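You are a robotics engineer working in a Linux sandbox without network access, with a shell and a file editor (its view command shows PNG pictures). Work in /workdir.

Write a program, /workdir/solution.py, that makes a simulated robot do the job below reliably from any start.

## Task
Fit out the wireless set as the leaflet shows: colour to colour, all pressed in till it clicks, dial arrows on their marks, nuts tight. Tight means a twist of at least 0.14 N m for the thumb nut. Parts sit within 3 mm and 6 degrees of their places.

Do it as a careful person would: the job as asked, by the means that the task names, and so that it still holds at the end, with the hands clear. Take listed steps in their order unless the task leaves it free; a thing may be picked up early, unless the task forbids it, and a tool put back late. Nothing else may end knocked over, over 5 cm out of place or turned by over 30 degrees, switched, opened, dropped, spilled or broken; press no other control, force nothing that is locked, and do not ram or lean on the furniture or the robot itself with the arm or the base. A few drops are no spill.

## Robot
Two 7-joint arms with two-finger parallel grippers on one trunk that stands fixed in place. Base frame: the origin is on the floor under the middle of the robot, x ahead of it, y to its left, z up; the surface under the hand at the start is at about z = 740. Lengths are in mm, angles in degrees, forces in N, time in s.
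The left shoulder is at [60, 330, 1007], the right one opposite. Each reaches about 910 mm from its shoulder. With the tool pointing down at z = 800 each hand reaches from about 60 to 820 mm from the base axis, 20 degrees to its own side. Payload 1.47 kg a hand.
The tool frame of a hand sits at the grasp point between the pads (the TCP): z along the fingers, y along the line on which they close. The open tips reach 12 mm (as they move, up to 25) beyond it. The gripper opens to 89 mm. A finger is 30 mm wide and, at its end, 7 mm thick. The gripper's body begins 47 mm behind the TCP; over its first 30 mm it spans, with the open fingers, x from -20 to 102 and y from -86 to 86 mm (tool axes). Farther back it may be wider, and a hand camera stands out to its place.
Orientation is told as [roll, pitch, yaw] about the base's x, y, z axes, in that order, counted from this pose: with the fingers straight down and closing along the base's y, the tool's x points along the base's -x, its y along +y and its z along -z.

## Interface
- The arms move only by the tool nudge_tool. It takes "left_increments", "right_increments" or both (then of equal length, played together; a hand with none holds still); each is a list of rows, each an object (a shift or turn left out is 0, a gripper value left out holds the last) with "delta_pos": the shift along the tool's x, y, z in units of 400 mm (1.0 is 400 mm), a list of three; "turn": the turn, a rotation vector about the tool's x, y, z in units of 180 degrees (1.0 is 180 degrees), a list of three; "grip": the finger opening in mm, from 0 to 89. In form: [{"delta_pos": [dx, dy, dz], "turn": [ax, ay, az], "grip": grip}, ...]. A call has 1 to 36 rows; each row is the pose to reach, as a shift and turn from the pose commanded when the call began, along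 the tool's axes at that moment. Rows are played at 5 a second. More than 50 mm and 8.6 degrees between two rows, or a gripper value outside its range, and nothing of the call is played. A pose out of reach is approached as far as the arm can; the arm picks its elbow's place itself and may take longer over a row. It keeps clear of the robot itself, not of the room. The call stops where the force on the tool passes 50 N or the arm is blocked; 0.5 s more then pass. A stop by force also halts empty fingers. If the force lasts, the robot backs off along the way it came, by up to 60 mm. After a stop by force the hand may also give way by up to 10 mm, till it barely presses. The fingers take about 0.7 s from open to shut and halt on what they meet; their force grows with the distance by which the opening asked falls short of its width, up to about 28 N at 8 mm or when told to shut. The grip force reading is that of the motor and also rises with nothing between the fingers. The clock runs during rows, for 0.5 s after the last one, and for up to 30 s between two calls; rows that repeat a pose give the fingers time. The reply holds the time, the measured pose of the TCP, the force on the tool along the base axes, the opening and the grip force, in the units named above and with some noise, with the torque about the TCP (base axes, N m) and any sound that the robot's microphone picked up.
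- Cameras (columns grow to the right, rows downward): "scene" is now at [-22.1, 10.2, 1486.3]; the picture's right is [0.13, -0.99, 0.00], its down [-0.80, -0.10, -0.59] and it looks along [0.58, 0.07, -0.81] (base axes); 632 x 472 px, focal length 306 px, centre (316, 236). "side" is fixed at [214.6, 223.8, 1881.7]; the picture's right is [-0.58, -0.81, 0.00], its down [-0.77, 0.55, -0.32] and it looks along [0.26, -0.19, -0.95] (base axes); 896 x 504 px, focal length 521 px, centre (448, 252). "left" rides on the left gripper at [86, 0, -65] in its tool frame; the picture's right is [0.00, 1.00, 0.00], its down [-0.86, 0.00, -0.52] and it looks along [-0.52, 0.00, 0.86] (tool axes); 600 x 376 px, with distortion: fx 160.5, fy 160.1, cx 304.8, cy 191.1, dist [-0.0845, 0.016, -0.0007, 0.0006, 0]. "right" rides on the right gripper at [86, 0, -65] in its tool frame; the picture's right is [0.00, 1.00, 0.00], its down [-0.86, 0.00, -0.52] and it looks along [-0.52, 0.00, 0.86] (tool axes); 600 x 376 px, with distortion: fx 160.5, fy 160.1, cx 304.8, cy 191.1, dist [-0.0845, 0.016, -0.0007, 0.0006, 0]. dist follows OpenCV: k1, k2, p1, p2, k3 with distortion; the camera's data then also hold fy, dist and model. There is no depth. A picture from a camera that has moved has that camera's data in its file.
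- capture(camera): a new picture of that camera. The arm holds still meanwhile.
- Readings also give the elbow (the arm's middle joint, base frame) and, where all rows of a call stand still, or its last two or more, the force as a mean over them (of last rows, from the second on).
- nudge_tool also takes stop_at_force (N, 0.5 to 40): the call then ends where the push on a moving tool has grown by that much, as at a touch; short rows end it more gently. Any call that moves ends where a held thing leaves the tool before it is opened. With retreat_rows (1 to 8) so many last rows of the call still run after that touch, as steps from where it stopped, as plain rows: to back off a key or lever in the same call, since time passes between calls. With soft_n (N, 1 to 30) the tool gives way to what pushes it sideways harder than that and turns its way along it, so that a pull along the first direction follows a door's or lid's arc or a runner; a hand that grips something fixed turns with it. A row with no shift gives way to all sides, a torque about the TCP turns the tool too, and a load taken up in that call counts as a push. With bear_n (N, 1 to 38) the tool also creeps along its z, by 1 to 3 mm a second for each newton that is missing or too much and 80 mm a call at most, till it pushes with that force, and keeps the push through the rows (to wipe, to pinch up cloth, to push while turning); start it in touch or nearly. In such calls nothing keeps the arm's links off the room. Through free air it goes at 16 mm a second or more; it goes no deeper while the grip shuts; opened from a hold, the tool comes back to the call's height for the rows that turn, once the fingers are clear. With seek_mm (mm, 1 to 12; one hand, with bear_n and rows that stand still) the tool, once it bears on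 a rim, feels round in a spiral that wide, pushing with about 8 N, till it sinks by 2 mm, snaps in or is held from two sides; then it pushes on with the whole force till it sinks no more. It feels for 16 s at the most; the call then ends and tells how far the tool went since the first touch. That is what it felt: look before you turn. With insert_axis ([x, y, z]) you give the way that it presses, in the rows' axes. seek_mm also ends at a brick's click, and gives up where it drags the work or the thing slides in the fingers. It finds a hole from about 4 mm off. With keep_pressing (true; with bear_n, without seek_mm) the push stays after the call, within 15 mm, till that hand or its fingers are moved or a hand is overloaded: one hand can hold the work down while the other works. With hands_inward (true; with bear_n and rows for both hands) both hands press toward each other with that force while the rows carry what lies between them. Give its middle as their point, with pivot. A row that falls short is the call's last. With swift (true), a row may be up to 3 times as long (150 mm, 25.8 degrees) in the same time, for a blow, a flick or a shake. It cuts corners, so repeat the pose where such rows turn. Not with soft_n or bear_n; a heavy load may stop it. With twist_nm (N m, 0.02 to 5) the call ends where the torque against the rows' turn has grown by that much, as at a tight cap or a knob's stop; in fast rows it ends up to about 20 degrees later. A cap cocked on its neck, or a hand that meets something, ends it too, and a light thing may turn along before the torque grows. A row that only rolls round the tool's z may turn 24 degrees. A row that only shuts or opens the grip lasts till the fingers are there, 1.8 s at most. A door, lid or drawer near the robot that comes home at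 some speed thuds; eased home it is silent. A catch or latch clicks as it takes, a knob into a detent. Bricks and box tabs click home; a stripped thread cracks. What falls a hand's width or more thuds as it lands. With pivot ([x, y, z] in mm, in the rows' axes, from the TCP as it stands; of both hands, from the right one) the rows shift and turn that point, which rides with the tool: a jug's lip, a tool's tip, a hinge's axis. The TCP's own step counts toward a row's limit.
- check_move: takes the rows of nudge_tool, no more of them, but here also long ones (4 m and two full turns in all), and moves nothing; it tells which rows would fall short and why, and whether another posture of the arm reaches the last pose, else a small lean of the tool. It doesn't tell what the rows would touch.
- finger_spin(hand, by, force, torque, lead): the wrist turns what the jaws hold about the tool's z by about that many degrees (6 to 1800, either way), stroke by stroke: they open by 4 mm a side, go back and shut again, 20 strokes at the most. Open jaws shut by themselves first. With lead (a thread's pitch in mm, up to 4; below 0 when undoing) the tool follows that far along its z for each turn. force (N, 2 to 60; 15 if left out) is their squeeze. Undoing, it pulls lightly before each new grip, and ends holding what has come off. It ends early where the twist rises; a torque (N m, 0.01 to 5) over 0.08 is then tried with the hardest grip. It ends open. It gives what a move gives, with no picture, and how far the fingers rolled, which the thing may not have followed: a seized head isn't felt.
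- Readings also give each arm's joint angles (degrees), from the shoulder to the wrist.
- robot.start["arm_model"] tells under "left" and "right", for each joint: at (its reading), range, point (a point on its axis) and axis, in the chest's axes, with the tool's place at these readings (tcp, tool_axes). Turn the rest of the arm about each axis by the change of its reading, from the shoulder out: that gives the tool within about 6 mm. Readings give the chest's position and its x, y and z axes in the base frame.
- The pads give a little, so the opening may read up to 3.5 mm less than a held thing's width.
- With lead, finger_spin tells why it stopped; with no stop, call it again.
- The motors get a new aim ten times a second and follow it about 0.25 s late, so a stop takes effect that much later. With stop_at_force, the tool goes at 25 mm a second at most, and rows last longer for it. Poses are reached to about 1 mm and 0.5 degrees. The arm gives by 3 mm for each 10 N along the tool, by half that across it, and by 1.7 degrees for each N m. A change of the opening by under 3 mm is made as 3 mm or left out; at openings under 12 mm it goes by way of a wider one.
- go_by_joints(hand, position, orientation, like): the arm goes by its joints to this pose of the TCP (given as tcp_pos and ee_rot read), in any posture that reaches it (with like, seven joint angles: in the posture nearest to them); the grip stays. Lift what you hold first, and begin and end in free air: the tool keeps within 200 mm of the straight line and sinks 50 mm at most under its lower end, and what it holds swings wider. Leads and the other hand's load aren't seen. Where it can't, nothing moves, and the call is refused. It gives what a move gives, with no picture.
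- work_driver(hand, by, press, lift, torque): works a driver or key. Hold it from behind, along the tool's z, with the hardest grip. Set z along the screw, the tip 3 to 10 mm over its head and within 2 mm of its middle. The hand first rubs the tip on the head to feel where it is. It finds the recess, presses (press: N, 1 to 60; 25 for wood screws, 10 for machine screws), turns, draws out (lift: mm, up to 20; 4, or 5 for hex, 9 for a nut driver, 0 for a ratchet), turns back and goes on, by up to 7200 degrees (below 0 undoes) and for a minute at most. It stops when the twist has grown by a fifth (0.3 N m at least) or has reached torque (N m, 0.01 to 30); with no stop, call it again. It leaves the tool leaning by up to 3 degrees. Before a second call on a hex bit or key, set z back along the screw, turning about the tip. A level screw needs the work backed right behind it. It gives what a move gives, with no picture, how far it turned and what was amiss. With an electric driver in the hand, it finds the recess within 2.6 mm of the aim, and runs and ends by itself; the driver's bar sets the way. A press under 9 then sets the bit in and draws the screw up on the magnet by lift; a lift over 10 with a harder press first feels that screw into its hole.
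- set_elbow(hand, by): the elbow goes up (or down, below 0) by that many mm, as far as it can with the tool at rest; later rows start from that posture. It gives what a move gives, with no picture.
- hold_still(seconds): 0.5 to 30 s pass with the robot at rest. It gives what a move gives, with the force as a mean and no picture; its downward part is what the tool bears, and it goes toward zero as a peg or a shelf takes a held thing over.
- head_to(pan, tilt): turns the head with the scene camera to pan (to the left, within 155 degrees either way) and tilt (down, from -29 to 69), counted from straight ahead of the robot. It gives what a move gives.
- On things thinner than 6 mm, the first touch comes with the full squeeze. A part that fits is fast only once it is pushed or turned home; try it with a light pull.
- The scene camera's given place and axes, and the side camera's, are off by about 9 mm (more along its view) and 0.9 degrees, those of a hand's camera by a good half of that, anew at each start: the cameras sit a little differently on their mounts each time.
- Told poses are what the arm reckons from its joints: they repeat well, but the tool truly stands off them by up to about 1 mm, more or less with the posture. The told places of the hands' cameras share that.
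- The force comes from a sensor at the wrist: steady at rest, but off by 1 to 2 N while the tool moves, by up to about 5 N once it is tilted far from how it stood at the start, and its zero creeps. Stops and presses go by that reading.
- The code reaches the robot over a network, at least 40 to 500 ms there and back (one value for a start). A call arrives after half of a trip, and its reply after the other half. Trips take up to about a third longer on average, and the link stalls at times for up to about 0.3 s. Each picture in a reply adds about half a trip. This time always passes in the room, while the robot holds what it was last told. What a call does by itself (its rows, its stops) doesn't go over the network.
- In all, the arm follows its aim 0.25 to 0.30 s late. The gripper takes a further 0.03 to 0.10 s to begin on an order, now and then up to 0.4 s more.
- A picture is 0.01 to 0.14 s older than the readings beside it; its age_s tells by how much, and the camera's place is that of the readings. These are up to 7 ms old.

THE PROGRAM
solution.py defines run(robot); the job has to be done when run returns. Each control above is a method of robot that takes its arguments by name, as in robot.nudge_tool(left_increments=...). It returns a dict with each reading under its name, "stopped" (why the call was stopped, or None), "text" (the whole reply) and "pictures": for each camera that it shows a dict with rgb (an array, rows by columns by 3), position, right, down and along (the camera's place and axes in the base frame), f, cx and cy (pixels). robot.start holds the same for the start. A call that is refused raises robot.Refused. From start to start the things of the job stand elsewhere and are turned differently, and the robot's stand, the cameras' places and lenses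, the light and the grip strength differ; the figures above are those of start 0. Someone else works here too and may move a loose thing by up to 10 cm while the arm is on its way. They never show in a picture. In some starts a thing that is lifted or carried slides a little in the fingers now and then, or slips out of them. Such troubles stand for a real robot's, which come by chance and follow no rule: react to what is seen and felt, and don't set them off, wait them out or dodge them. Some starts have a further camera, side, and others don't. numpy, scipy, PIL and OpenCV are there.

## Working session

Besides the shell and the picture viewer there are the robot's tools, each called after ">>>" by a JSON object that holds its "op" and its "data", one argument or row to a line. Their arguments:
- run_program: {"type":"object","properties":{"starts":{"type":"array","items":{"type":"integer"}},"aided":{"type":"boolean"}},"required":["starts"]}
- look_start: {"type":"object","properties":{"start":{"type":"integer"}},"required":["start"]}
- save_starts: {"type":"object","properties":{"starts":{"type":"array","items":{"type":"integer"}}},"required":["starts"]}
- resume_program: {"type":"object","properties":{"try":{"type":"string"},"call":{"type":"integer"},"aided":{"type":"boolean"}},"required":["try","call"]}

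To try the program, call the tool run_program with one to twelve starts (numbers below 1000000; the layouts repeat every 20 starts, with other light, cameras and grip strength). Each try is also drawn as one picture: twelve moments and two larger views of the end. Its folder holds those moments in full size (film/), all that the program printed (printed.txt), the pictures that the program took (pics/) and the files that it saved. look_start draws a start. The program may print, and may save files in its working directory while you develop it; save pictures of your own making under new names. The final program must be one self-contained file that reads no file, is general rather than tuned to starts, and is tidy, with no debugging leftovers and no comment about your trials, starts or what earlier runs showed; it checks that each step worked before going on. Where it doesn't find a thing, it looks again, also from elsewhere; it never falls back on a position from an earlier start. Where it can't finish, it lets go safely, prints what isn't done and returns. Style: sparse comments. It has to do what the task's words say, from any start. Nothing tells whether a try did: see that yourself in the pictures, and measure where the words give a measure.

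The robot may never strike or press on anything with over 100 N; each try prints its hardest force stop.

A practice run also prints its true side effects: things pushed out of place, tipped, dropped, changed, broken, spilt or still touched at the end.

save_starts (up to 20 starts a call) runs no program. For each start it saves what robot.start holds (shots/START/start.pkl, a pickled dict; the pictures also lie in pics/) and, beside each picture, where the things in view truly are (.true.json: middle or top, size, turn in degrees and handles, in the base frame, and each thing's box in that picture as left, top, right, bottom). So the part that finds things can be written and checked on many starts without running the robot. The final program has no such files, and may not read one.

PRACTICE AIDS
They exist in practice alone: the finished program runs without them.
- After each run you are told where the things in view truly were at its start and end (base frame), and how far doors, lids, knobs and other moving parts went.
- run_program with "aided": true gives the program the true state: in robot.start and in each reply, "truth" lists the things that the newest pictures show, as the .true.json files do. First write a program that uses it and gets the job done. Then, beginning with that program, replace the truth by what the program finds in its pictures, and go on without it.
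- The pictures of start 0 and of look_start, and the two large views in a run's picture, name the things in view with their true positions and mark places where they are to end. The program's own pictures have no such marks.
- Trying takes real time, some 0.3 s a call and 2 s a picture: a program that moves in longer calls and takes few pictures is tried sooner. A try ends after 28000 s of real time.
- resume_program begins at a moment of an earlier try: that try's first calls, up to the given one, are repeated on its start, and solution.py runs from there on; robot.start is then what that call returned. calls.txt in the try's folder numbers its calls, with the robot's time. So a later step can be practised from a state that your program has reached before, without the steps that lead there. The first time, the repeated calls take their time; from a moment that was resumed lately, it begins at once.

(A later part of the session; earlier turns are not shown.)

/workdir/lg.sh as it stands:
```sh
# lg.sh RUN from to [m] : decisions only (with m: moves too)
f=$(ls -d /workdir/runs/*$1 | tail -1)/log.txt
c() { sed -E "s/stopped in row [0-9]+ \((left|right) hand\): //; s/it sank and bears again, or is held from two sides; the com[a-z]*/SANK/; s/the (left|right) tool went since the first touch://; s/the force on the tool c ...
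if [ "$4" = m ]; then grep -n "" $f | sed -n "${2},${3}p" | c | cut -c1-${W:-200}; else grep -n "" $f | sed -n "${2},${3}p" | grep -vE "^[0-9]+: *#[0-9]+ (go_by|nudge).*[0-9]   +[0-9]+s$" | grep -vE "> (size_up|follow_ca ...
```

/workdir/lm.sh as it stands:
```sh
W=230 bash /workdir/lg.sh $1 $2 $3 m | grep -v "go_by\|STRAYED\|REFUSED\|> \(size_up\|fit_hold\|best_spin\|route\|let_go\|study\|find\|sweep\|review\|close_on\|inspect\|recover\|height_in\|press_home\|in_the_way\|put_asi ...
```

>>> {"op": "run_program", "data": {
  "starts": [801,803,804,805,807,808,812,813,814,815,817,819],
  "aided": true
}}

```text
start 801: the program ran to its end; ended at 2041 s after 1087 calls; force stops 0; side effects: none; picture: runs/018_start801/film.png
truly, at the start (base frame, mm): wireless case middle [545.0, 130.0, 792.0], turned -90.0 degrees; copper link middle [390.0, -200.0, 766.0], turned -90.0 degrees; thumb nut middle [570.0, 607.0, 747.0], turned 147.0 degrees; thumb nut middle [481.0, 353.0, 750.0], turned 107.0 degrees; resistor cartridge middle [454.0, -255.0, 766.0], turned -90.0 degrees; small knob middle [513.0, -83.0, 752.0], turned -114.0 degrees; small knob middle [644.0, -90.0, 751.0], turned 115.0 degrees; tuning dial middle [359.0, -78.0, 760.0], turned 88.0 degrees; tuning dial middle [602.0, -326.0, 759.0], turned 112.0 degrees; red plug middle [312.0, 334.0, 747.0], turned -178.0 degrees; yellow plug middle [329.0, 163.0, 747.0], turned -94.0 degrees; blue plug middle [352.0, 277.0, 747.0], turned -100.0 degrees; green coil middle [630.0, -200.0, 792.0], turned -90.0 degrees; red coil middle [630.0, -262.0, 788.0], turned -90.0 degrees; cream coil middle [375.0, -352.0, 749.0], turned 85.0 degrees; silver valve middle [489.0, 604.0, 759.0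], turned 34.0 degrees
truly, at the end (base frame, mm): wireless case middle [545.0, 130.0, 792.0], turned -90.0 degrees; copper link middle [550.0, 5.0, 829.0], turned -90.0 degrees; thumb nut middle [550.0, 40.0, 839.0], turned 44.0 degrees; thumb nut middle [550.0, -30.0, 839.0], turned 100.0 degrees; resistor cartridge middle [550.0, 109.0, 828.0], turned -90.0 degrees; small knob middle [470.0, 175.0, 832.0], turned -87.0 degrees; small knob middle [470.0, -33.0, 832.0], turned 140.0 degrees; tuning dial middle [470.0, 105.0, 832.0], turned -90.0 degrees; tuning dial middle [470.0, 30.0, 832.0], turned -92.0 degrees; red plug middle [470.0, 295.0, 839.0], turned -119.0 degrees; yellow plug middle [470.0, 260.0, 838.0], turned -72.0 degrees; blue plug middle [470.0, 225.0, 839.0], turned -126.0 degrees; green coil middle [550.0, 285.0, 867.0], turned -90.0 degrees; red coil middle [550.0, 225.0, 863.0], turned -90.0 degrees; cream coil middle [550.0, 165.0, 860.0], turned -90.0 degrees; silver valve middle [624.0, 265.0, 865.0], turned -95.0 degrees

start 803: the program ran to its end; ended at 2999 s after 1359 calls; force stops 2, the hardest at 74 N; side effects: none; picture: runs/018_start803/film.png
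truly, at the start (base frame, mm): wireless case middle [643.0, 165.0, 792.0], turned -87.0 degrees; copper link middle [490.0, -150.0, 766.0], turned -90.0 degrees; thumb nut middle [676.0, 417.0, 763.0], turned -9.0 degrees; thumb nut middle [462.0, 227.0, 747.0], turned 51.0 degrees; resistor cartridge middle [553.0, -205.0, 766.0], turned -90.0 degrees; small knob middle [424.0, -12.0, 751.0], turned -48.0 degrees; small knob middle [516.0, -281.0, 751.0], turned 157.0 degrees; tuning dial middle [626.0, -164.0, 767.0], turned -62.0 degrees; tuning dial middle [680.0, -275.0, 759.0], turned -104.0 degrees; red plug middle [436.0, 517.0, 747.0], turned 162.0 degrees; yellow plug middle [419.0, 468.0, 747.0], turned -151.0 degrees; blue plug middle [434.0, 314.0, 747.0], turned -124.0 degrees; green coil middle [730.0, -150.0, 792.0], turned -90.0 degrees; red coil middle [730.0, -212.0, 788.0], turned -90.0 degrees; cream coil middle [577.0, -300.0, 749.0], turned -91.0 degrees; silver valve middle [496.0, 438.0, 775.0], turned 108.0 degrees
truly, at the end (base frame, mm): wireless case middle [643.0, 165.0, 792.0], turned -87.0 degrees; copper link middle [653.0, 40.0, 829.0], turned -87.0 degrees; thumb nut middle [652.0, 76.0, 839.0], turned -9.0 degrees; thumb nut middle [655.0, 6.0, 839.0], turned 95.0 degrees; resistor cartridge middle [649.0, 143.0, 828.0], turned 93.0 degrees; small knob middle [566.0, 207.0, 832.0], turned 3.0 degrees; small knob middle [576.0, -1.0, 832.0], turned -48.0 degrees; tuning dial middle [573.0, 62.0, 832.0], turned -89.0 degrees; tuning dial middle [569.0, 137.0, 832.0], turned -87.0 degrees; red plug middle [561.0, 327.0, 839.0], turned 160.0 degrees; yellow plug middle [563.0, 292.0, 838.0], turned -173.0 degrees; blue plug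 middle [564.0, 257.0, 838.0], turned -45.0 degrees; green coil middle [641.0, 320.0, 867.0], turned -87.0 degrees; red coil middle [644.0, 260.0, 863.0], turned -89.0 degrees; cream coil middle [647.0, 200.0, 860.0], turned 91.0 degrees; silver valve middle [715.0, 303.0, 864.0], turned -86.0 degrees

start 804: the program ran to its end; ended at 3389 s after 1766 calls; force stops 1, the hardest at 103 N; side effects: none; picture: runs/018_start804/film.png
truly, at the start (base frame, mm): wireless case middle [595.0, 130.0, 792.0], turned -90.0 degrees; copper link middle [443.0, -199.0, 766.0], turned -88.0 degrees; thumb nut middle [543.0, 612.0, 747.0], turned -96.0 degrees; thumb nut middle [486.0, 602.0, 747.0], turned 7.0 degrees; resistor cartridge middle [508.0, -252.0, 766.0], turned -88.0 degrees; small knob middle [457.0, -51.0, 751.0], turned -168.0 degrees; small knob middle [675.0, -120.0, 767.0], turned 149.0 degrees; tuning dial middle [568.0, -123.0, 767.0], turned -160.0 degrees; tuning dial middle [589.0, -242.0, 767.0], turned -38.0 degrees; red plug middle [434.0, 308.0, 747.0], turned 173.0 degrees; yellow plug middle [396.0, 339.0, 747.0], turned -118.0 degrees; blue plug middle [392.0, 298.0, 747.0], turned 80.0 degrees; green coil middle [683.0, -191.0, 792.0], turned -88.0 degrees; red coil middle [685.0, -253.0, 788.0], turned -88.0 degrees; cream coil middle [697.0, -361.0, 749.0], turned -9.0 degrees; silver valve middle [656.0, 606.0, 759.0], turned -95.0 degrees
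truly, at the end (base frame, mm): wireless case middle [566.0, 94.0, 792.0], turned -90.0 degrees; copper link middle [572.0, -32.0, 829.0], turned 91.0 degrees; thumb nut middle [572.0, -66.0, 839.0], turned -86.0 degrees; thumb nut middle [572.0, 4.0, 839.0], turned -99.0 degrees; resistor cartridge middle [571.0, 71.0, 828.0], turned 90.0 degrees; small knob middle [491.0, 138.0, 832.0], turned 157.0 degrees; small knob middle [492.0, -70.0, 832.0], turned 165.0 degrees; tuning dial middle [491.0, 68.0, 832.0], turned -88.0 degrees; tuning dial middle [492.0, -7.0, 832.0], turned -89.0 degrees; red plug middle [490.0, 258.0, 838.0], turned -159.0 degrees; yellow plug middle [491.0, 223.0, 838.0], turned 66.0 degrees; blue plug middle [491.0, 188.0, 838.0], turned 86.0 degrees; green coil middle [570.0, 249.0, 867.0], turned -91.0 degrees; red coil middle [571.0, 189.0, 863.0], turned -89.0 degrees; cream coil middle [571.0, 129.0, 860.0], turned -89.0 degrees; silver valve middle [645.0, 50.0, 865.0], turned -92.0 degrees

start 805: the program ran to its end; ended at 4730 s after 2636 calls; force stops 1, the hardest at 50 N; side effects: wireless valve broken; picture: runs/018_start805/film.png
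truly, at the start (base frame, mm): wireless case middle [645.0, 130.0, 792.0], turned -90.0 degrees; copper link middle [499.0, -204.0, 766.0], turned -86.0 degrees; thumb nut middle [411.0, 403.0, 747.0], turned 59.0 degrees; thumb nut middle [415.0, 491.0, 747.0], turned 107.0 degrees; resistor cartridge middle [567.0, -254.0, 766.0], turned -86.0 degrees; small knob middle [685.0, -108.0, 767.0], turned -102.0 degrees; small knob middle [621.0, -349.0, 751.0], turned 1.0 degrees; tuning dial middle [629.0, -232.0, 767.0], turned -75.0 degrees; tuning dial middle [474.0, -12.0, 751.0], turned 169.0 degrees; red plug middle [465.0, 158.0, 747.0], turned -96.0 degrees; yellow plug middle [465.0, 353.0, 747.0], turned -131.0 degrees; blue plug middle [458.0, 295.0, 747.0], turned 125.0 degrees; green coil middle [739.0, -186.0, 792.0], turned -86.0 degrees; red coil middle [743.0, -248.0, 788.0], turned -86.0 degrees; cream coil middle [431.0, -221.0, 749.0], turned 90.0 degrees; silver valve middle [572.0, 590.0, 759.0], turned 124.0 degrees
truly, at the end (base frame, mm): wireless case middle [645.0, 130.0, 792.0], turned -90.0 degrees; copper link middle [650.0, 6.0, 829.0], turned -89.0 degrees; thumb nut middle [650.0, 40.0, 839.0], turned 56.0 degrees; thumb nut middle [650.0, -30.0, 839.0], turned -40.0 degrees; resistor cartridge middle [650.0, 107.0, 828.0], turned -90.0 degrees; small knob middle [570.0, -33.0, 832.0], turned -109.0 degrees; small knob middle [570.0, 175.0, 832.0], turned 46.0 degrees; tuning dial middle [570.0, 30.0, 832.0], turned -93.0 degrees; tuning dial middle [570.0, 105.0, 832.0], turned -89.0 degrees; red plug middle [570.0, 295.0, 838.0], turned -132.0 degrees; yellow plug middle [570.0, 260.0, 838.0], turned 129.0 degrees; green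 coil middle [650.0, 285.0, 867.0], turned 90.0 degrees; red coil middle [650.0, 225.0, 863.0], turned -91.0 degrees; cream coil middle [650.0, 165.0, 860.0], turned 91.0 degrees; silver valve middle [723.0, 265.0, 865.0], turned -86.0 degrees; blue valve middle [722.0, 175.0, 865.0], turned -89.0 degrees
Not done: silver valve

start 807: the program ran to its end; ended at 2177 s after 1145 calls; force stops 0; side effects: none; picture: runs/018_start807/film.png
truly, at the start (base frame, mm): wireless case middle [495.0, 230.0, 792.0], turned -90.0 degrees; copper link middle [326.0, -90.0, 766.0], turned -92.0 degrees; thumb nut middle [332.0, 268.0, 747.0], turned 100.0 degrees; thumb nut middle [267.0, 347.0, 747.0], turned 120.0 degrees; resistor cartridge middle [388.0, -147.0, 766.0], turned -92.0 degrees; small knob middle [310.0, 77.0, 751.0], turned 80.0 degrees; small knob middle [409.0, -228.0, 751.0], turned -24.0 degrees; tuning dial middle [412.0, -31.0, 767.0], turned 17.0 degrees; tuning dial middle [291.0, -200.0, 762.0], turned -133.0 degrees; red plug middle [326.0, 193.0, 747.0], turned -59.0 degrees; yellow plug middle [607.0, 434.0, 747.0], turned 81.0 degrees; blue plug middle [620.0, 679.0, 747.0], turned -159.0 degrees; green coil middle [566.0, -97.0, 792.0], turned -92.0 degrees; red coil middle [564.0, -159.0, 788.0], turned -92.0 degrees; cream coil middle [568.0, -35.0, 784.0], turned -92.0 degrees; silver valve middle [322.0, 672.0, 766.0], turned 124.0 degrees
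truly, at the end (base frame, mm): wireless case middle [495.0, 230.0, 792.0], turned -90.0 degrees; copper link middle [500.0, 106.0, 829.0], turned 91.0 degrees; thumb nut middle [500.0, 70.0, 839.0], turned 4.0 degrees; thumb nut middle [500.0, 140.0, 839.0], turned -116.0 degrees; resistor cartridge middle [500.0, 208.0, 828.0], turned -90.0 degrees; small knob middle [420.0, 275.0, 832.0], turned 113.0 degrees; small knob middle [420.0, 67.0, 832.0], turned 7.0 degrees; tuning dial middle [420.0, 130.0, 832.0], turned -90.0 degrees; tuning dial middle [420.0, 205.0, 832.0], turned -90.0 degrees; red plug middle [420.0, 395.0, 838.0], turned -75.0 degrees; yellow plug middle [420.0, 360.0, 838.0], turned -33.0 degrees; blue plug middle [420.0, 325.0, 838.0], turned -12.0 degrees; green coil middle [500.0, 385.0, 867.0], turned -90.0 degrees; red coil middle [500.0, 325.0, 863.0], turned 90.0 degrees; cream coil middle [500.0, 265.0, 860.0], turned 89.0 degrees; silver valve middle [572.0, 365.0, 864.0], turned -92.0 degrees

start 808: the program ran to its end; ended at 2024 s after 880 calls; force stops 0; side effects: none; picture: runs/018_start808/film.png
truly, at the start (base frame, mm): wireless case middle [573.0, 51.0, 792.0], turned -89.0 degrees; copper link middle [402.0, -291.0, 766.0], turned -89.0 degrees; thumb nut middle [414.0, 175.0, 747.0], turned 80.0 degrees; thumb nut middle [633.0, 409.0, 763.0], turned 69.0 degrees; resistor cartridge middle [466.0, -345.0, 766.0], turned -89.0 degrees; small knob middle [372.0, -139.0, 751.0], turned -90.0 degrees; small knob middle [649.0, -438.0, 751.0], turned 92.0 degrees; tuning dial middle [478.0, -233.0, 767.0], turned -56.0 degrees; tuning dial middle [580.0, -443.0, 751.0], turned -27.0 degrees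; red plug middle [413.0, 244.0, 747.0], turned 8.0 degrees; yellow plug middle [392.0, 92.0, 747.0], turned -121.0 degrees; blue plug middle [454.0, 480.0, 747.0], turned 147.0 degrees; green coil middle [642.0, -287.0, 792.0], turned -89.0 degrees; red coil middle [643.0, -349.0, 788.0], turned -89.0 degrees; cream coil middle [641.0, -225.0, 784.0], turned -89.0 degrees; silver valve middle [539.0, 497.0, 759.0], turned 44.0 degrees
truly, at the end (base frame, mm): wireless case middle [573.0, 51.0, 792.0], turned -89.0 degrees; copper link middle [580.0, -73.0, 829.0], turned -89.0 degrees; thumb nut middle [579.0, -39.0, 839.0], turned -22.0 degrees; thumb nut middle [580.0, -109.0, 839.0], turned -35.0 degrees; resistor cartridge middle [579.0, 30.0, 828.0], turned 91.0 degrees; small knob middle [498.0, 95.0, 832.0], turned -44.0 degrees; small knob middle [500.0, -113.0, 832.0], turned 157.0 degrees; tuning dial middle [499.0, 25.0, 832.0], turned -89.0 degrees; tuning dial middle [499.0, -50.0, 832.0], turned -90.0 degrees; red plug middle [496.0, 215.0, 838.0], turned -166.0 degrees; yellow plug middle [497.0, 180.0, 838.0], turned -88.0 degrees; blue plug middle [497.0, 145.0, 839.0], turned -144.0 degrees; green coil middle [576.0, 206.0, 867.0], turned -90.0 degrees; red coil middle [577.0, 146.0, 863.0], turned -89.0 degrees; cream coil middle [578.0, 86.0, 860.0], turned -90.0 degrees; silver valve middle [649.0, 187.0, 864.0], turned -87.0 degrees

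start 812: the program ran to its end; ended at 2165 s after 1159 calls; force stops 0; side effects: none; picture: runs/018_start812/film.png
truly, at the start (base frame, mm): wireless case middle [445.0, 180.0, 792.0], turned -90.0 degrees; copper link middle [299.0, -135.0, 766.0], turned -90.0 degrees; thumb nut middle [263.0, 297.0, 747.0], turned 124.0 degrees; thumb nut middle [397.0, 533.0, 763.0], turned 151.0 degrees; resistor cartridge middle [363.0, -190.0, 766.0], turned -90.0 degrees; small knob middle [396.0, -277.0, 751.0], turned 27.0 degrees; small knob middle [291.0, 92.0, 751.0], turned -69.0 degrees; tuning dial middle [443.0, -122.0, 767.0], turned -109.0 degrees; tuning dial middle [301.0, -249.0, 761.0], turned 150.0 degrees; red plug middle [545.0, 405.0, 747.0], turned 68.0 degrees; yellow plug middle [244.0, 551.0, 747.0], turned 145.0 degrees; blue plug middle [374.0, 635.0, 747.0], turned 88.0 degrees; green coil middle [539.0, -136.0, 792.0], turned -90.0 degrees; red coil middle [539.0, -198.0, 788.0], turned -90.0 degrees; cream coil middle [506.0, -308.0, 749.0], turned 155.0 degrees; silver valve middle [548.0, 663.0, 759.0], turned -1.0 degrees
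truly, at the end (base frame, mm): wireless case middle [445.0, 180.0, 792.0], turned -90.0 degrees; copper link middle [450.0, 55.0, 829.0], turned -90.0 degrees; thumb nut middle [450.0, 90.0, 839.0], turned -1.0 degrees; thumb nut middle [450.0, 20.0, 839.0], turned 112.0 degrees; resistor cartridge middle [450.0, 159.0, 828.0], turned -90.0 degrees; small knob middle [370.0, 17.0, 832.0], turned 82.0 degrees; small knob middle [370.0, 225.0, 832.0], turned -75.0 degrees; tuning dial middle [370.0, 155.0, 832.0], turned -90.0 degrees; tuning dial middle [370.0, 80.0, 832.0], turned -88.0 degrees; red plug middle [370.0, 345.0, 839.0], turned 102.0 degrees; yellow plug middle [370.0, 310.0, 839.0], turned -50.0 degrees; blue plug middle [370.0, 275.0, 839.0], turned 86.0 degrees; green coil middle [450.0, 335.0, 867.0], turned -90.0 degrees; red coil middle [450.0, 275.0, 863.0], turned -92.0 degrees; cream coil middle [450.0, 215.0, 860.0], turned -90.0 degrees; silver valve middle [522.0, 315.0, 865.0], turned -91.0 degrees

start 813: the program ran to its end; ended at 2456 s after 1109 calls; force stops 0; side effects: none; picture: runs/018_start813/film.png
truly, at the start (base frame, mm): wireless case middle [619.0, 120.0, 792.0], turned -85.0 degrees; copper link middle [465.0, -229.0, 766.0], turned -93.0 degrees; thumb nut middle [491.0, 569.0, 763.0], turned -14.0 degrees; thumb nut middle [519.0, 428.0, 763.0], turned 103.0 degrees; resistor cartridge middle [526.0, -287.0, 766.0], turned -93.0 degrees; small knob middle [610.0, -323.0, 767.0], turned 22.0 degrees; small knob middle [429.0, -66.0, 751.0], turned 46.0 degrees; tuning dial middle [557.0, -208.0, 767.0], turned 10.0 degrees; tuning dial middle [466.0, -323.0, 767.0], turned 9.0 degrees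; red plug middle [436.0, 90.0, 747.0], turned -56.0 degrees; yellow plug middle [749.0, 349.0, 747.0], turned -99.0 degrees; blue plug middle [450.0, 286.0, 747.0], turned 105.0 degrees; green coil middle [705.0, -240.0, 792.0], turned -93.0 degrees; red coil middle [702.0, -302.0, 788.0], turned -93.0 degrees; cream coil middle [707.0, -178.0, 784.0], turned -93.0 degrees; silver valve middle [715.0, 479.0, 775.0], turned -75.0 degrees
truly, at the end (base frame, mm): wireless case middle [619.0, 120.0, 792.0], turned -85.0 degrees; copper link middle [636.0, -5.0, 829.0], turned 95.0 degrees; thumb nut middle [638.0, -39.0, 839.0], turned -22.0 degrees; thumb nut middle [632.0, 31.0, 839.0], turned 142.0 degrees; resistor cartridge middle [626.0, 98.0, 828.0], turned 95.0 degrees; small knob middle [559.0, -49.0, 832.0], turned 64.0 degrees; small knob middle [541.0, 158.0, 832.0], turned 70.0 degrees; tuning dial middle [547.0, 88.0, 832.0], turned -87.0 degrees; tuning dial middle [553.0, 14.0, 832.0], turned -85.0 degrees; red plug middle [530.0, 278.0, 839.0], turned -11.0 degrees; yellow plug middle [533.0, 243.0, 838.0], turned -99.0 degrees; blue plug middle [536.0, 208.0, 839.0], turned -74.0 degrees; green coil middle [611.0, 275.0, 867.0], turned -86.0 degrees; red coil middle [616.0, 215.0, 863.0], turned -86.0 degrees; cream coil middle [621.0, 155.0, 860.0], turned -86.0 degrees; silver valve middle [701.0, 82.0, 864.0], turned -86.0 degrees

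start 814: the program ran to its end; ended at 1959 s after 1045 calls; force stops 0; side effects: none; picture: runs/018_start814/film.png
truly, at the start (base frame, mm): wireless case middle [651.0, 173.0, 792.0], turned -90.0 degrees; copper link middle [500.0, -135.0, 766.0], turned -90.0 degrees; thumb nut middle [444.0, 584.0, 750.0], turned -146.0 degrees; thumb nut middle [518.0, 652.0, 747.0], turned -82.0 degrees; resistor cartridge middle [563.0, -190.0, 766.0], turned -90.0 degrees; small knob middle [616.0, -195.0, 767.0], turned 146.0 degrees; small knob middle [489.0, -289.0, 751.0], turned 149.0 degrees; tuning dial middle [451.0, 0.0, 751.0], turned 45.0 degrees; tuning dial middle [633.0, -86.0, 767.0], turned 144.0 degrees; red plug middle [594.0, 648.0, 747.0], turned -32.0 degrees; yellow plug middle [430.0, 511.0, 747.0], turned 153.0 degrees; blue plug middle [411.0, 600.0, 747.0], turned 91.0 degrees; green coil middle [740.0, -135.0, 792.0], turned -90.0 degrees; red coil middle [740.0, -197.0, 788.0], turned -90.0 degrees; cream coil middle [657.0, -305.0, 749.0], turned -117.0 degrees; silver valve middle [496.0, 508.0, 775.0], turned 31.0 degrees
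truly, at the end (base frame, mm): wireless case middle [651.0, 173.0, 792.0], turned -90.0 degrees; copper link middle [656.0, 48.0, 829.0], turned -90.0 degrees; thumb nut middle [656.0, 83.0, 839.0], turned 76.0 degrees; thumb nut middle [657.0, 13.0, 839.0], turned 129.0 degrees; resistor cartridge middle [656.0, 150.0, 828.0], turned -90.0 degrees; small knob middle [577.0, 9.0, 832.0], turned 177.0 degrees; small knob middle [575.0, 217.0, 832.0], turned 34.0 degrees; tuning dial middle [576.0, 147.0, 832.0], turned -92.0 degrees; tuning dial middle [576.0, 72.0, 832.0], turned -90.0 degrees; red plug middle [575.0, 337.0, 838.0], turned 88.0 degrees; yellow plug middle [575.0, 302.0, 838.0], turned 166.0 degrees; blue plug middle [575.0, 267.0, 838.0], turned 82.0 degrees; green coil middle [655.0, 328.0, 867.0], turned -91.0 degrees; red coil middle [655.0, 268.0, 863.0], turned -90.0 degrees; cream coil middle [655.0, 208.0, 860.0], turned 90.0 degrees; silver valve middle [728.0, 308.0, 865.0], turned -90.0 degrees

start 815: the program ran to its end; ended at 2316 s after 1153 calls; force stops 0; side effects: none; picture: runs/018_start815/film.png
truly, at the start (base frame, mm): wireless case middle [595.0, 180.0, 792.0], turned -90.0 degrees; copper link middle [445.0, -135.0, 766.0], turned -92.0 degrees; thumb nut middle [543.0, 636.0, 747.0], turned 98.0 degrees; thumb nut middle [504.0, 586.0, 763.0], turned 43.0 degrees; resistor cartridge middle [507.0, -193.0, 766.0], turned -92.0 degrees; small knob middle [691.0, -75.0, 767.0], turned 44.0 degrees; small knob middle [546.0, -272.0, 751.0], turned 78.0 degrees; tuning dial middle [404.0, 76.0, 751.0], turned 173.0 degrees; tuning dial middle [664.0, -296.0, 751.0], turned 63.0 degrees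; red plug middle [433.0, 189.0, 747.0], turned -55.0 degrees; yellow plug middle [372.0, 524.0, 747.0], turned -139.0 degrees; blue plug middle [581.0, 643.0, 747.0], turned -102.0 degrees; green coil middle [685.0, -144.0, 792.0], turned -92.0 degrees; red coil middle [683.0, -206.0, 788.0], turned -92.0 degrees; cream coil middle [533.0, -304.0, 749.0], turned 102.0 degrees; silver valve middle [713.0, 658.0, 759.0], turned 27.0 degrees
truly, at the end (base frame, mm): wireless case middle [595.0, 180.0, 792.0], turned -90.0 degrees; copper link middle [600.0, 55.0, 829.0], turned 91.0 degrees; thumb nut middle [600.0, 20.0, 839.0], turned 21.0 degrees; thumb nut middle [600.0, 90.0, 839.0], turned -10.0 degrees; resistor cartridge middle [600.0, 157.0, 828.0], turned -90.0 degrees; small knob middle [520.0, 17.0, 832.0], turned 94.0 degrees; small knob middle [520.0, 225.0, 832.0], turned -27.0 degrees; tuning dial middle [520.0, 155.0, 832.0], turned -92.0 degrees; tuning dial middle [520.0, 80.0, 832.0], turned -90.0 degrees; red plug middle [520.0, 345.0, 838.0], turned 92.0 degrees; yellow plug middle [520.0, 310.0, 838.0], turned -149.0 degrees; blue plug middle [520.0, 275.0, 839.0], turned 121.0 degrees; green coil middle [600.0, 335.0, 867.0], turned -91.0 degrees; red coil middle [600.0, 275.0, 863.0], turned -91.0 degrees; cream coil middle [600.0, 215.0, 860.0], turned -90.0 degrees; silver valve middle [673.0, 315.0, 864.0], turned -90.0 degrees

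start 817: the program ran to its end; ended at 1887 s after 914 calls; force stops 0; side effects: none; picture: runs/018_start817/film.png
truly, at the start (base frame, mm): wireless case middle [647.0, 85.0, 792.0], turned -90.0 degrees; copper link middle [501.0, -231.0, 766.0], turned -94.0 degrees; thumb nut middle [412.0, 358.0, 747.0], turned -85.0 degrees; thumb nut middle [468.0, 82.0, 747.0], turned -118.0 degrees; resistor cartridge middle [560.0, -290.0, 766.0], turned -94.0 degrees; small knob middle [450.0, -254.0, 752.0], turned 103.0 degrees; small knob middle [713.0, -407.0, 751.0], turned -38.0 degrees; tuning dial middle [638.0, -183.0, 767.0], turned 99.0 degrees; tuning dial middle [468.0, -37.0, 751.0], turned 173.0 degrees; red plug middle [484.0, 528.0, 747.0], turned 136.0 degrees; yellow plug middle [402.0, 183.0, 747.0], turned -129.0 degrees; blue plug middle [480.0, 264.0, 747.0], turned 139.0 degrees; green coil middle [740.0, -247.0, 792.0], turned -94.0 degrees; red coil middle [736.0, -309.0, 788.0], turned -94.0 degrees; cream coil middle [627.0, -377.0, 749.0], turned 8.0 degrees; silver valve middle [692.0, 594.0, 759.0], turned 156.0 degrees
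truly, at the end (base frame, mm): wireless case middle [647.0, 85.0, 792.0], turned -90.0 degrees; copper link middle [653.0, -39.0, 829.0], turned 90.0 degrees; thumb nut middle [653.0, -75.0, 839.0], turned -112.0 degrees; thumb nut middle [652.0, -5.0, 839.0], turned -91.0 degrees; resistor cartridge middle [652.0, 63.0, 828.0], turned -90.0 degrees; small knob middle [572.0, 130.0, 832.0], turned -106.0 degrees; small knob middle [573.0, -78.0, 832.0], turned -1.0 degrees; tuning dial middle [572.0, 60.0, 832.0], turned -90.0 degrees; tuning dial middle [572.0, -15.0, 832.0], turned -91.0 degrees; red plug middle [571.0, 250.0, 838.0], turned 48.0 degrees; yellow plug middle [571.0, 215.0, 838.0], turned -167.0 degrees; blue plug middle [571.0, 180.0, 838.0], turned -140.0 degrees; green coil middle [651.0, 240.0, 867.0], turned -90.0 degrees; red coil middle [651.0, 180.0, 863.0], turned -90.0 degrees; cream coil middle [652.0, 120.0, 860.0], turned 90.0 degrees; silver valve middle [723.0, 220.0, 865.0], turned -88.0 degrees

start 819: the program ran to its end; ended at 2536 s after 1473 calls; force stops 0; side effects: none; picture: runs/018_start819/film.png
truly, at the start (base frame, mm): wireless case middle [642.0, 145.0, 792.0], turned -89.0 degrees; copper link middle [466.0, -187.0, 766.0], turned -92.0 degrees; thumb nut middle [413.0, 228.0, 747.0], turned 53.0 degrees; thumb nut middle [435.0, 94.0, 747.0], turned -73.0 degrees; resistor cartridge middle [528.0, -244.0, 766.0], turned -92.0 degrees; small knob middle [765.0, -95.0, 751.0], turned -4.0 degrees; small knob middle [480.0, 79.0, 751.0], turned 127.0 degrees; tuning dial middle [738.0, -349.0, 751.0], turned -157.0 degrees; tuning dial middle [614.0, -310.0, 760.0], turned 153.0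 degrees; red plug middle [505.0, 566.0, 747.0], turned 92.0 degrees; yellow plug middle [410.0, 432.0, 747.0], turned 142.0 degrees; blue plug middle [423.0, 522.0, 747.0], turned -153.0 degrees; green coil middle [706.0, -194.0, 792.0], turned -92.0 degrees; red coil middle [705.0, -256.0, 788.0], turned -92.0 degrees; cream coil middle [622.0, -74.0, 776.0], turned 89.0 degrees; silver valve middle [496.0, 433.0, 775.0], turned 178.0 degrees
truly, at the end (base frame, mm): wireless case middle [642.0, 145.0, 792.0], turned -89.0 degrees; copper link middle [649.0, 19.0, 829.0], turned 91.0 degrees; thumb nut middle [649.0, 55.0, 839.0], turned -27.0 degrees; thumb nut middle [651.0, -15.0, 839.0], turned -148.0 degrees; resistor cartridge middle [647.0, 123.0, 829.0], turned -89.0 degrees; small knob middle [571.0, -20.0, 832.0], turned 16.0 degrees; small knob middle [566.0, 188.0, 832.0], turned 151.0 degrees; tuning dial middle [569.0, 43.0, 832.0], turned -88.0 degrees; tuning dial middle [567.0, 118.0, 832.0], turned -89.0 degrees; red plug middle [563.0, 308.0, 838.0], turned 48.0 degrees; yellow plug middle [564.0, 273.0, 838.0], turned -7.0 degrees; blue plug middle [565.0, 238.0, 838.0], turned -85.0 degrees; green coil middle [643.0, 300.0, 867.0], turned -90.0 degrees; red coil middle [645.0, 240.0, 863.0], turned -89.0 degrees; cream coil middle [646.0, 180.0, 860.0], turned 91.0 degrees; silver valve middle [717.0, 281.0, 864.0], turned -86.0 degrees
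```

```bash
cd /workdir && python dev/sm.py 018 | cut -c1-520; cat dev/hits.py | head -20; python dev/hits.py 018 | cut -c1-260
```

```text
801 nut:rest; redP:again@671,again@694,notin@699,rest,rest,rest,h; silverV:rest,rest; blueV:rest; orangeV:rest {'STRAYED': 5, 'REFUSED': 2} END 22:26:33 cpu 144 rss 600 t 2041.3
803 link:moved@100; cartridge:press,press,loose@398; blueP:again@906,again@930,loose@960,again@1051,again@1083,notin@1088,rest,rest,rest,rest,h; silverV:moved@1492,rest; blueV:rest; silverV:rest; orangeV:rest {'~ out of reach': 1, 'STRAYED': 9, 'REFUSED': 5} END 22:45:15 cpu 180 rss 600 t 2999.2
804 nut:moved@175; nut:lost@265; knob:miss@475,miss@513,miss@554,rv; redP:h,STOP@832,rest,h; creamC:h,slip@1294,STOP@1343,STOP@1370,rv,miss@1446,miss@1485,h,moved@1587,rest,rv,lost@1705,miss@1740,miss@1783,rv,h; silverV:rest; blueV:rest; silverV:rest; orangeV:rest {'STRAYED': 9, 'REFUSED': 4} END 22:46:47 cpu 220 rss 601 t 3388.6
805 link:moved@102; nut:miss@248,h; redP:lost@631,h; yellowP:h,again@826,again@854,loose@882,lost@912,again@995,again@1023,notin@1028,rest,rest,rv,rv; greenC:h,again@1386,again@1413,notin@1418,rest,lost@1505,again@1598,again@1625,notin@1631,rest,rv,rv,rv,lost@1852,rv,rv,rv,miss@2035,miss@2078,rv,rv,h,noroom@2250,rest,again@2353,again@2379; creamC:h,again@2555; silverV:rest; blueV:rest,rv,rv,rv; orangeV:rest,rv,rv,rv {'~ out of reach': 2, 'STRAYED': 22, 'REFUSED': 15} END 23:20:44 cpu 330 rss 601 t 4729.6
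807 blueP:rest,h; creamC:lost@1022,rv; silverV:rest; blueV:rest; silverV:rest; orangeV:rest {'REFUSED': 6, 'STRAYED': 4, '~ out of reach': 3} END 22:27:59 cpu 175 rss 598 t 2177.2
808 silverV:rest; blueV:rest; silverV:rest; orangeV:rest {'STRAYED': 6, 'REFUSED': 3} END 22:23:39 cpu 129 rss 599 t 2023.6
812 redP:h,reach@700,rest,h; silverV:rest; blueV:rest; silverV:rest; orangeV:rest {'REFUSED': 2, 'STRAYED': 10, '~ out of reach': 1, '~ no clear way': 1} END 22:26:57 cpu 159 rss 597 t 2164.6
813 redP:h,again@757; yellowP:h,the arms would come too close@803,rest,h; silverV:rest; blueV:rest; silverV:rest; orangeV:rest {'STRAYED': 6, 'REFUSED': 11} END 22:31:11 cpu 147 rss 600 t 2455.7
814 blueP:lost@749; silverV:rest; blueV:rest; orangeV:rest {'~ out of reach': 2, 'STRAYED': 5, 'REFUSED': 5} END 22:22:25 cpu 141 rss 600 t 1958.7
815 knob:rest,lost@446,lost@491,miss@531,rv; blueV:rest; silverV:rest; orangeV:stray@1484,h,rest {'STRAYED': 4, 'REFUSED': 8} END 22:29:30 cpu 157 rss 599 t 2316.1
817 silverV:rest; blueV:rest; silverV:rest; orangeV:rest {'STRAYED': 6, 'REFUSED': 7} END 22:21:25 cpu 125 rss 600 t 1886.9
819 yellowP:slip@648; creamC:lost@942,rv,miss@1026,miss@1059,rv,rv,lost@1193,lost@1231,lost@1267,rv,h; silverV:rest; blueV:rest; silverV:slip@1674,rest; orangeV:rest {'~ out of reach': 1, 'STRAYED': 11, 'REFUSED': 5} END 22:32:23 cpu 187 rss 599 t 2535.5
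# unexpected forces in free moves, thuds: python dev/hits.py 014
import sys,glob,re
def vec(s): return [float(x) for x in re.findall(r'-?\d+\.?\d*',s)]
for d in sorted(glob.glob(f'/workdir/runs/{sys.argv[1]}_*{sys.argv[2] if len(sys.argv)>2 else ""}')):
    L=open(d+'/log.txt').read().split('\n'); stack=[]; out=[]
    for i,l in enumerate(L):
        s=l.strip(); depth=len(l)-len(l.lstrip())
        if s.startswith('> '): stack=stack[:depth]+[s.split()[1]]
        if s.startswith('#'):
            ctx=stack[:depth]; F=vec(s.split('F [')[1].split(']')[0]); f=sum(x*x for x in F)**.5
            snd=re.search(r'heard: (thud|crash)',s)
            if snd or (f>7 and ('go_by' in s or not {'push','key_in','feel_in','tighten','press_home'}&set(ctx))): out.append(f"{i+1}:{s.split()[1][:2]}/{ctx[-1] if ctx else ''}:{f:.0f}{snd.group(1) if snd else ''}")
    print(d[-3:],' '.join(out)[:520])
801 
803 943:nu/let_go:10
804 1339:go/close_on:13 1366:go/close_on:14 1565:nu/insert:13 1566:nu/insert:26
805 243:nu/close_on:10 2028:nu/close_on:7 2039:nu/track_case:0crash
807 
808 
812 
813 
814 
815 1479:go/close_on:7 1480:go/close_on:7 1481:go/close_on:7
817 
819 
```

```bash
cd /workdir && grep -n "hardest" runs/018_start80[345]/log.txt | grep -n "passed its limit\|blocked" | cut -c1-330; grep -n "stopped:" runs/018_start80[345]/log.txt | grep "~" | cut -c1-220; C=215 bash lm.sh 018_start804 800 836 "s/xx//"; sed -n 822,832p runs/018_start804/log.txt | cut -c1-250
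```

```text
1:runs/018_start803/log.txt:337:   #283 nudge l t=857 [648.1 155.8 847.2] [  2. -30. -88.] F [-1.   0.2  1.8] g 12.0  row 2 (left): the force on the tool passed its limit at 74 N (the read ['stops so far: 1, the hardest at 74 N'] 3s
19:runs/018_start803/log.txt:363:   #303 nudge l t=894 [650.8 145.3 860.8] [-0.  0. 30.] F [-0.3  0.1  2.3] g 0.0  row 4 (left): the arm was blocked (hand on something outside) ['stops so far: 2, the hardest at 74 N'] 4s
35:runs/018_start803/log.txt:385:   #321 nudge l t=926 [650.8 145.2 860.8] [   0.    0. -150.] F [0.4 0.  0.7] g 0.0  row 4 (left): the arm was blocked (hand on something outside) ['stops so far: 3, the hardest at 74 N'] 4s
369:runs/018_start803/log.txt:1019:   #741 nudge l t=1791 [576.1 264.8 854.1] [   0.    0. -147.] F [-0.9  0.2  3.2] g 13.7  row 4 (left): the force on the tool passed its limit at 51 N (the read ['stops so far: 4, the hardest at 74 N'] 5s
859:runs/018_start804/log.txt:829:  #634 go_by l t=1433 [468.2 242.3 838. ] [-3. 53. 92.] F [ 0.1  0.3 -0.5] g 12.8  stopped (left): the force on the tool passed its limit at 103 N (the r ['stops so far: 1, the hardest at 103 N'] 2s
1698:runs/018_start805/log.txt:276:  #236 nudge l t=577 [413.9 495.7 780.7] [  0. -30. -85.] F [-0.2 -0.1 -0.1] g 13.3  row 1 (left): the force on the tool passed its limit at 50 N (the read ['stops so far: 1, the hardest at 50 N'] 1s
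1990:runs/018_start805/log.txt:832:   #607 nudge r t=1421 [570.  243.3 847.4] [  2.  55. -88.] F [ 0.6 -1.3  0.4] g 13.3  row 5 (right): the arm was blocked ['stops so far: 2, the hardest at 50 N'] 5s
2007:runs/018_start805/log.txt:861:   #628 nudge r t=1464 [567.  244.1 847.1] [  -0.   55. -105.] F [-1.5 -2.   1.2] g 13.3  row 5 (right): the arm was blocked ['stops so far: 3, the hardest at 50 N'] 5s
2899:runs/018_start805/log.txt:2434:   #1955 nudge r t=3739 [633.2 224.9 909.3] [ -1.  46. 178.] F [ 2.6  2.4 -2.2] g 18.7  row 5 (right): the arm was blocked ['heard: snap', 'stops so far: 4, the hardest at 50 N'] 6s
runs/018_start804/log.txt:830:  ~ the left arm was stopped: stopped (left hand): the force on the tool passed its limit at 103 N (the 
runs/018_start804/log.txt:1292:  ~ the left hand was stopped: stopped in row 2 (left hand): the held thing left the tool; the commanded
runs/018_start804/log.txt:1341:  ~ the left arm was stopped: it met something
runs/018_start804/log.txt:1368:  ~ the left arm was stopped: it met something
808:  < size_up True <red plug [433.9 307.9 746.9] z[-1 -100 2] x-54 s=0.63 | T-off [0.1 0.1 0.1] yaw=173.0 tilt=89>
810:  < size_up True <yellow plug [394 339.4 746.9] z[-84 54 2] x115 s=0.66 | T-off [2 -0.4 0.1] yaw=-118.0 tilt=89>
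812:  < size_up True <blue plug [391.4 296.7 746.9] z[-15 -99 2] x-103 s=0.63 | T-off [0.6 1.3 0.1] yaw=80.0 tilt=89>
813: < inspect [v615 v618 v623] <red plug [433.9 307.9 746.9] z[-1 -100 2] x-54 s=0.63 | T-off [0.1 0.1 0.1] yaw=173.0 tilt=89>
815: < route move 11.4 [grip left w14 [-23.5 0.3 -12.8] z[71 -1 71] x179, grip right w14 [11.3 -0.1 32.5] z[-50 1 -87] x179] -> [519.2 294.8 839.2] z[0 0 100] x-119 SEAT
820:  #628 l t=1424 [433.3 327.2 791.8] [-0 46 90] g 28.8
821:  #629 l t=1426 [433.2 321.3 769.9] [-0 46 90] g 28.8 {saf: 7}  
822:  #630 l t=1427 [433.2 321.3 770 ] [-0 46 90] g 12.8
824: #631 l t=1429 [432.9 320.9 782.2] [-0 46 90] g 12.8
825: #632 l t=1430 [433.8 320.8 825.3] [-0 46 90] g 12.8
826: > hand_over left <red plug [433.8 307.5 802 ] z[-1 -100 2] x-55 s=0.63 | T-off [0.2 0.5 -0 ] yaw=175.0 tilt=89> grip right w14 [11.3 -0.1 32.5] z[-50 1 -87] x179
830:  ~ the left arm was stopped: stopped (left hand): the force on the tool passed its limit at 103 N (the 
831: ! hand_over TROUBLE the left arm was stopped: stopped (left hand): the force on the tool passed its limit at 103 N (the readings are from after the stop); the commanded pose is now the measured one
832:! advance TROUBLE the left arm was stopped: stopped (left hand): the force on the tool passed its limit at 103 N (the readings are from after the stop); the commanded pose is now the measured one
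834: #635 l t=1435 [467.6 242.6 863.4] [-3 53 92] g 12.8
835: > show_hold left <red plug [469.5 226.8 841.8] z[7 -99 13] x-67 s=0.63 | T-off [0.5 0.2 0.2] yaw=156.0 tilt=82>
  #630 nudge l t=1427 [433.2 321.3 770. ] [-0. 46. 90.] F [-0.1  0.7 -0.1] g 12.8    1s
 < close_on  <red plug [433.9 307.9 746.9] z[  -1 -100    2] x-54 s=0.63 | T-off [-0.9  0.1  0.1] yaw=175.0 tilt=89> cpu 0.2
 #631 nudge l t=1429 [432.9 320.9 782.2] [-0. 46. 90.] F [-0.1  0.5 -0.9] g 12.8    1s
 #632 nudge l t=1430 [433.8 320.8 825.3] [-0. 46. 90.] F [-0.1  0.6 -0.8] g 12.8    1s
 > hand_over left <red plug [433.8 307.5 802. ] z[  -1 -100    2] x-55 s=0.63 | T-off [ 0.2  0.5 -0. ] yaw=175.0 tilt=89> grip right w14 [11.3 -0.1 32.5] z[-50   1 -87] x179
  #633 go_by l t=1432 [433.8 320.7 876.4] [-0. 46. 90.] F [-0.1  0.6 -0.6] g 12.8    2s
  STRAYED [-24.  31.  31. 142. -68. -71. -10.] [ -19.   38.   -1.  115. -119.  -64.   27.]
  #634 go_by l t=1433 [468.2 242.3 838. ] [-3. 53. 92.] F [ 0.1  0.3 -0.5] g 12.8  stopped (left): the force on the tool passed its limit at 103 N (the r ['stops so far: 1, the hardest at 103 N'] 2s
  ~ the left arm was stopped: stopped (left hand): the force on the tool passed its limit at 103 N (the 
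 ! hand_over TROUBLE the left arm was stopped: stopped (left hand): the force on the tool passed its limit at 103 N (the readings are from after the stop); the commanded pose is now the measured one
! advance TROUBLE the left arm was stopped: stopped (left hand): the force on the tool passed its limit at 103 N (the readings are from after the stop); the commanded pose is now the measured one
```

```bash
cd /workdir && grep -n "track_case\|set has moved" runs/018_start804/log.txt | head -20; grep -n "> feel_in" runs/018_start804/log.txt | sed 's/.*seat/seat/' | cut -c1-70; ls runs/018_start804; sed -n 1,3p runs/018_start804/calls.txt | cut -c1-300; grep -n "^63[0-9]\b\|^62[5-9]\b" runs/018_start804/calls.txt | cut -c1-330
```

```text
178:> track_case
182:< track_case  cpu 0.4
268:> track_case
272:< track_case  cpu 0.4
478:> track_case
484:< track_case  cpu 0.4
516:> track_case
522:< track_case  cpu 0.4
557:> track_case
563:< track_case  cpu 0.5
865:> track_case
871:< track_case  cpu 1.5
1319:> track_case
1324:< track_case  cpu 0.5
1346:> track_case
1352:< track_case  cpu 0.5
1373:> track_case
1378:< track_case  cpu 0.5
1449:> track_case
1455:< track_case  cpu 0.4
seat link [601.1   4.9 829.5] z[  0   0 100] x90 0
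seat nut [599.2  40.4 839.2] z[  0   0 100] x90 0
seat nut [599.5 -29.8 839.2] z[  0   0 100] x-93 0
seat cartridge [600.4 108.6 828. ] z[   1 -100    0] x-180 0
seat knob [519.1 175.6 832. ] z[  0   0 100] x172 0
seat knob [520.2 -32.1 832. ] z[  0   0 100] x15 0
seat dial [520.1 105.7 832. ] z[  0   0 100] x-90 0
seat dial [520.9  30.6 832. ] z[  0   0 100] x-90 0
seat red plug [533.1 286.9 839.2] z[  0   0 100] x15 0
seat yellow plug [533.  252.  839.2] z[  0   0 100] x-105 0
seat blue plug [532.7 216.9 839.2] z[  0   0 100] x-105 0
seat green coil [611.8 275.5 880.5] z[  0   0 100] x-90 0
seat red coil [612.5 216.1 876.5] z[  0   0 100] x-90 0
seat cream coil [610.9 156.1 872.5] z[  0   0 100] x90 0
seat cream coil [608.9 157.  872.5] z[  0   0 100] x91 0
seat cream coil [570.6 129.  872.5] z[  0   0 100] x91 0
calls.txt
events.pkl
film
film.png
log.txt
pics
printed.txt
solution.py
1 1.9 s go_by_joints
2 2.2 s capture
3 3.8 s go_by_joints
625:625 1418.8 s go_by_joints
626:626 1421.5 s go_by_joints
627:627 1421.7 s capture
628:628 1423.9 s nudge_tool
629:629 1425.9 s nudge_tool
630:630 1427.3 s nudge_tool
631:631 1428.7 s nudge_tool
632:632 1430.1 s nudge_tool
633:633 1431.6 s go_by_joints
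634:634 1433.2 s go_by_joints
635:635 1435.0 s nudge_tool
636:636 1437.4 s go_by_joints
637:637 1441.4 s go_by_joints
638:638 1441.6 s capture
639:639 1443.5 s go_by_joints
```

```bash
cd /workdir && cat src/b_kin.py src/c_solid.py
```

```text
# ---------------------------------------------------------------- arm kinematics

class Kinematics:
    """Forward and closed-form inverse kinematics of a 7-joint arm with a ball shoulder."""

    def __init__(self, model, chest):
        points, axes, frame = [], [], chest
        for point, axis, at in zip(model["point"], unit(model["axis"]), model["at"]):
            points.append(carry(frame, [point])[0])
            axes.append(frame[:3, :3] @ axis)
            frame = frame @ self.hinge(np.array(point), axis, -at)
        self.points, self.axes = np.array(points), np.array(axes)
        self.tool = frame @ pose(Rotation.from_matrix(np.array(model["tool_axes"]).T).as_matrix(), model["tcp"])
        self.low, self.high = np.array(model["range"], float).T
        self.shoulder = self.points[0]

    @staticmethod
    def hinge(point, axis, degrees):
        rot = spin(axis, degrees)
        return pose(rot, point - rot @ point)

    def forward(self, q):
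        """Tool poses and the seven joints' places for joint angles q[..., 7]."""
        q, frame, places = np.asarray(q, float), np.eye(4), []
        for k in range(7):
            frame = frame @ self.hinge(self.points[k], self.axes[k], q[..., k])
            places.append(turned(frame[..., :3, :3], self.points[k]) + frame[..., :3, 3])
        return frame @ self.tool, np.stack(places, axis=-2)

    def postures(self, tools, step=10.0):
        """All postures for tool poses [n, 4, 4], the last joint sampled: pose index, angles, slack in reach."""
        w, p = self.axes, self.points
        rolls = np.arange(self.low[6] + 5, self.high[6] - 4, step)
        rest = (tools @ inverse(self.tool))[:, None] @ self.hinge(p[6], w[6], -rolls)
        reach = turned(rest[..., :3, :3], p[4]) + rest[..., :3, 3] - self.shoulder
        upper, fore = self.shoulder - p[3], p[4] - p[3]
        a, b, span = np.linalg.norm(upper), np.linalg.norm(fore), np.linalg.norm(reach, axis=-1)
        index, k = np.nonzero((span < a + b - 1) & (span > 150))
        rest, reach, span, q7 = rest[index, k, :3, :3], reach[index, k], span[index, k], rolls[k]
        middle, folded = (self.low + self.high) / 2, angle_about(w[3], fore, upper)
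        q4 = folded + np.sign(wrap(middle[3] - folded)) * np.degrees(np.arccos((a * a + b * b - span ** 2) / (2 * a * b)))
        bend, line, axis6 = spin(w[3], q4), unit(reach), rest @ w[5]
        base = align(bend @ fore - upper, line)
        axis5 = turned(base, bend @ w[4])
        along = dot(axis5, line) * dot(axis6, line)
        c, s = dot(axis5, axis6) - along, dot(np.cross(line, axis5), axis6)
        ratio = -along / np.maximum(np.hypot(c, s), 1e-9)
        found = []
        for side, lean in itertools.product((1, -1), (1, -1)):
            ball = spin(line, np.degrees(np.arctan2(s, c) + side * np.arccos(np.clip(ratio, -1, 1)))) @ base
            q2 = lean * angle_between(ball @ w[2], w[2])
            tip = spin(w[1], q2)
            q1 = angle_about(w[0], tip @ w[2], ball @ w[2])
            q3 = angle_about(w[2], w[1], turned(np.swapaxes(spin(w[0], q1) @ tip, 1, 2), ball @ w[1]))
            wrist = np.swapaxes(ball @ bend, 1, 2) @ rest
            q5 = angle_about(w[4], w[5], wrist @ w[5])
            q6 = angle_about(w[5], w[4], turned(spin(w[4], -q5), wrist @ w[4]))
            q = wrap(np.c_[q1, q2, q3, q4, q5, q6, q7] - middle) + middle
            good = (np.abs(ratio) <= 1) & (self.margin(q) > 0)
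            found.append((index[good], q[good], (a + b - span)[good]))
        return [np.concatenate(column) for column in zip(*found)]

    def margin(self, q):
        return np.min(np.minimum(q - self.low, self.high - q), axis=-1)

# ---------------------------------------------------------------- solids

class Solids:
    """A set of boxes and cylinders (about their z), for clearance and for lines of sight."""

    def __init__(self, frames=(), halves=(), rounded=()):
        self.frames = np.array(frames, float).reshape(-1, 4, 4)
        self.halves = np.array(halves, float).reshape(-1, 3)
        self.rounded = np.array(rounded, bool)

    def __add__(self, other):
        return Solids(np.r_[self.frames, other.frames], np.r_[self.halves, other.halves], np.r_[self.rounded, other.rounded])

    def __getitem__(self, keep):
        return Solids(self.frames[keep], self.halves[keep], self.rounded[keep])

    def moved(self, frame):
        return Solids(frame @ self.frames, self.halves, self.rounded)

    def grown(self, by):
        return Solids(self.frames, np.maximum(self.halves + by, 0.01), self.rounded)

    def local(self, points):
        back = inverse(self.frames)
        flat = np.reshape(points, (-1, 3)).astype(np.float32)
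        return [flat @ back[:, k, :3].T.astype(np.float32) + back[:, k, 3].astype(np.float32) for k in range(3)]

    def distances(self, points):
        x, y, z = np.abs(self.local(points))
        halves = self.halves.astype(np.float32)
        x, y = np.where(self.rounded, np.hypot(x, y), x) - halves[:, 0], np.where(self.rounded, np.float32(-1e4), y - halves[:, 1])
        z = z - halves[:, 2]
        deepest = np.maximum(np.maximum(x, y), z)
        outside = np.sqrt(np.maximum(x, 0) ** 2 + np.maximum(y, 0) ** 2 + np.maximum(z, 0) ** 2)
        return (outside + np.minimum(deepest, 0)).reshape(np.shape(points)[:-1] + (len(halves),))

    def distance(self, points):
        flat, size = np.reshape(points, (-1, 3)), 100000 // (len(self.halves) + 1)
        nearest = [self.distances(flat[k:k + size]).min(axis=-1, initial=1e3) for k in range(0, len(flat) + 1, size)]
        return np.concatenate(nearest).reshape(np.shape(points)[:-1])

    def near(self, point, reach):
        return self[self.distances(point) < reach]

    def hide(self, points, eye):
        """Whether a solid lies between each point and the eye."""
        start, end = np.array(self.local(points)), np.array(self.local(eye))
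        way = end - start + 1e-6
        edges = np.array([(side * self.halves.T[:, None] - start) / way for side in (-1, 1)])
        enter, leave = edges.min(axis=0), edges.max(axis=0)
        a, b = np.sum(way[:2] ** 2, axis=0), np.sum(way[:2] * start[:2], axis=0)
        root = b * b - a * (np.sum(start[:2] ** 2, axis=0) - self.halves[:, 0] ** 2)
        half = np.sqrt(np.maximum(root, 0))
        enter[:2] = np.where(self.rounded, (-b - half) / a, enter[:2])
        leave[:2] = np.where(self.rounded, (-b + half) / a, leave[:2])
        hit = np.maximum(enter.max(axis=0), 0) < np.minimum(leave.min(axis=0), 1)
        return hit.any(axis=1).reshape(np.shape(points)[:-1])


def box(xs, ys, zs):
    low, high = np.sort([xs, ys, zs], axis=1).T
    return Solids([pose(pos=(low + high) / 2)], [(high - low) / 2], [False])


def post(radius, bottom, top, x=0.0, y=0.0):
    return Solids([pose(pos=[x, y, (bottom + top) / 2])], [[radius, radius, (top - bottom) / 2]], [True])


def union(solids):
    return sum(solids, Solids())


def tip_reach(width):
    """How far the finger tips stand beyond the TCP at this opening."""
    return np.sqrt(55.0 ** 2 - (35.5 - (89 - width) / 2) ** 2) - 30


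def gripper_solids(width):
    tip, half = tip_reach(width), width / 2
    solids = box((-21, 21), (-49, 49), (-140, -47))
    for side in (-1, 1):
        solids += box((-15, 15), (side * half, side * (half + 8)), (tip - 42, tip))
        solids += box((-13, 13), (side * (half - 1), side * (half + 17)), (tip - 70, tip - 42))
        solids += box((-10, 10), (side * half, side * (half + 29)), (-75, tip - 53))
        solids += box((-10, 10), (side * half, side * (half + 42)), (-75, tip - 63))
    return solids
```

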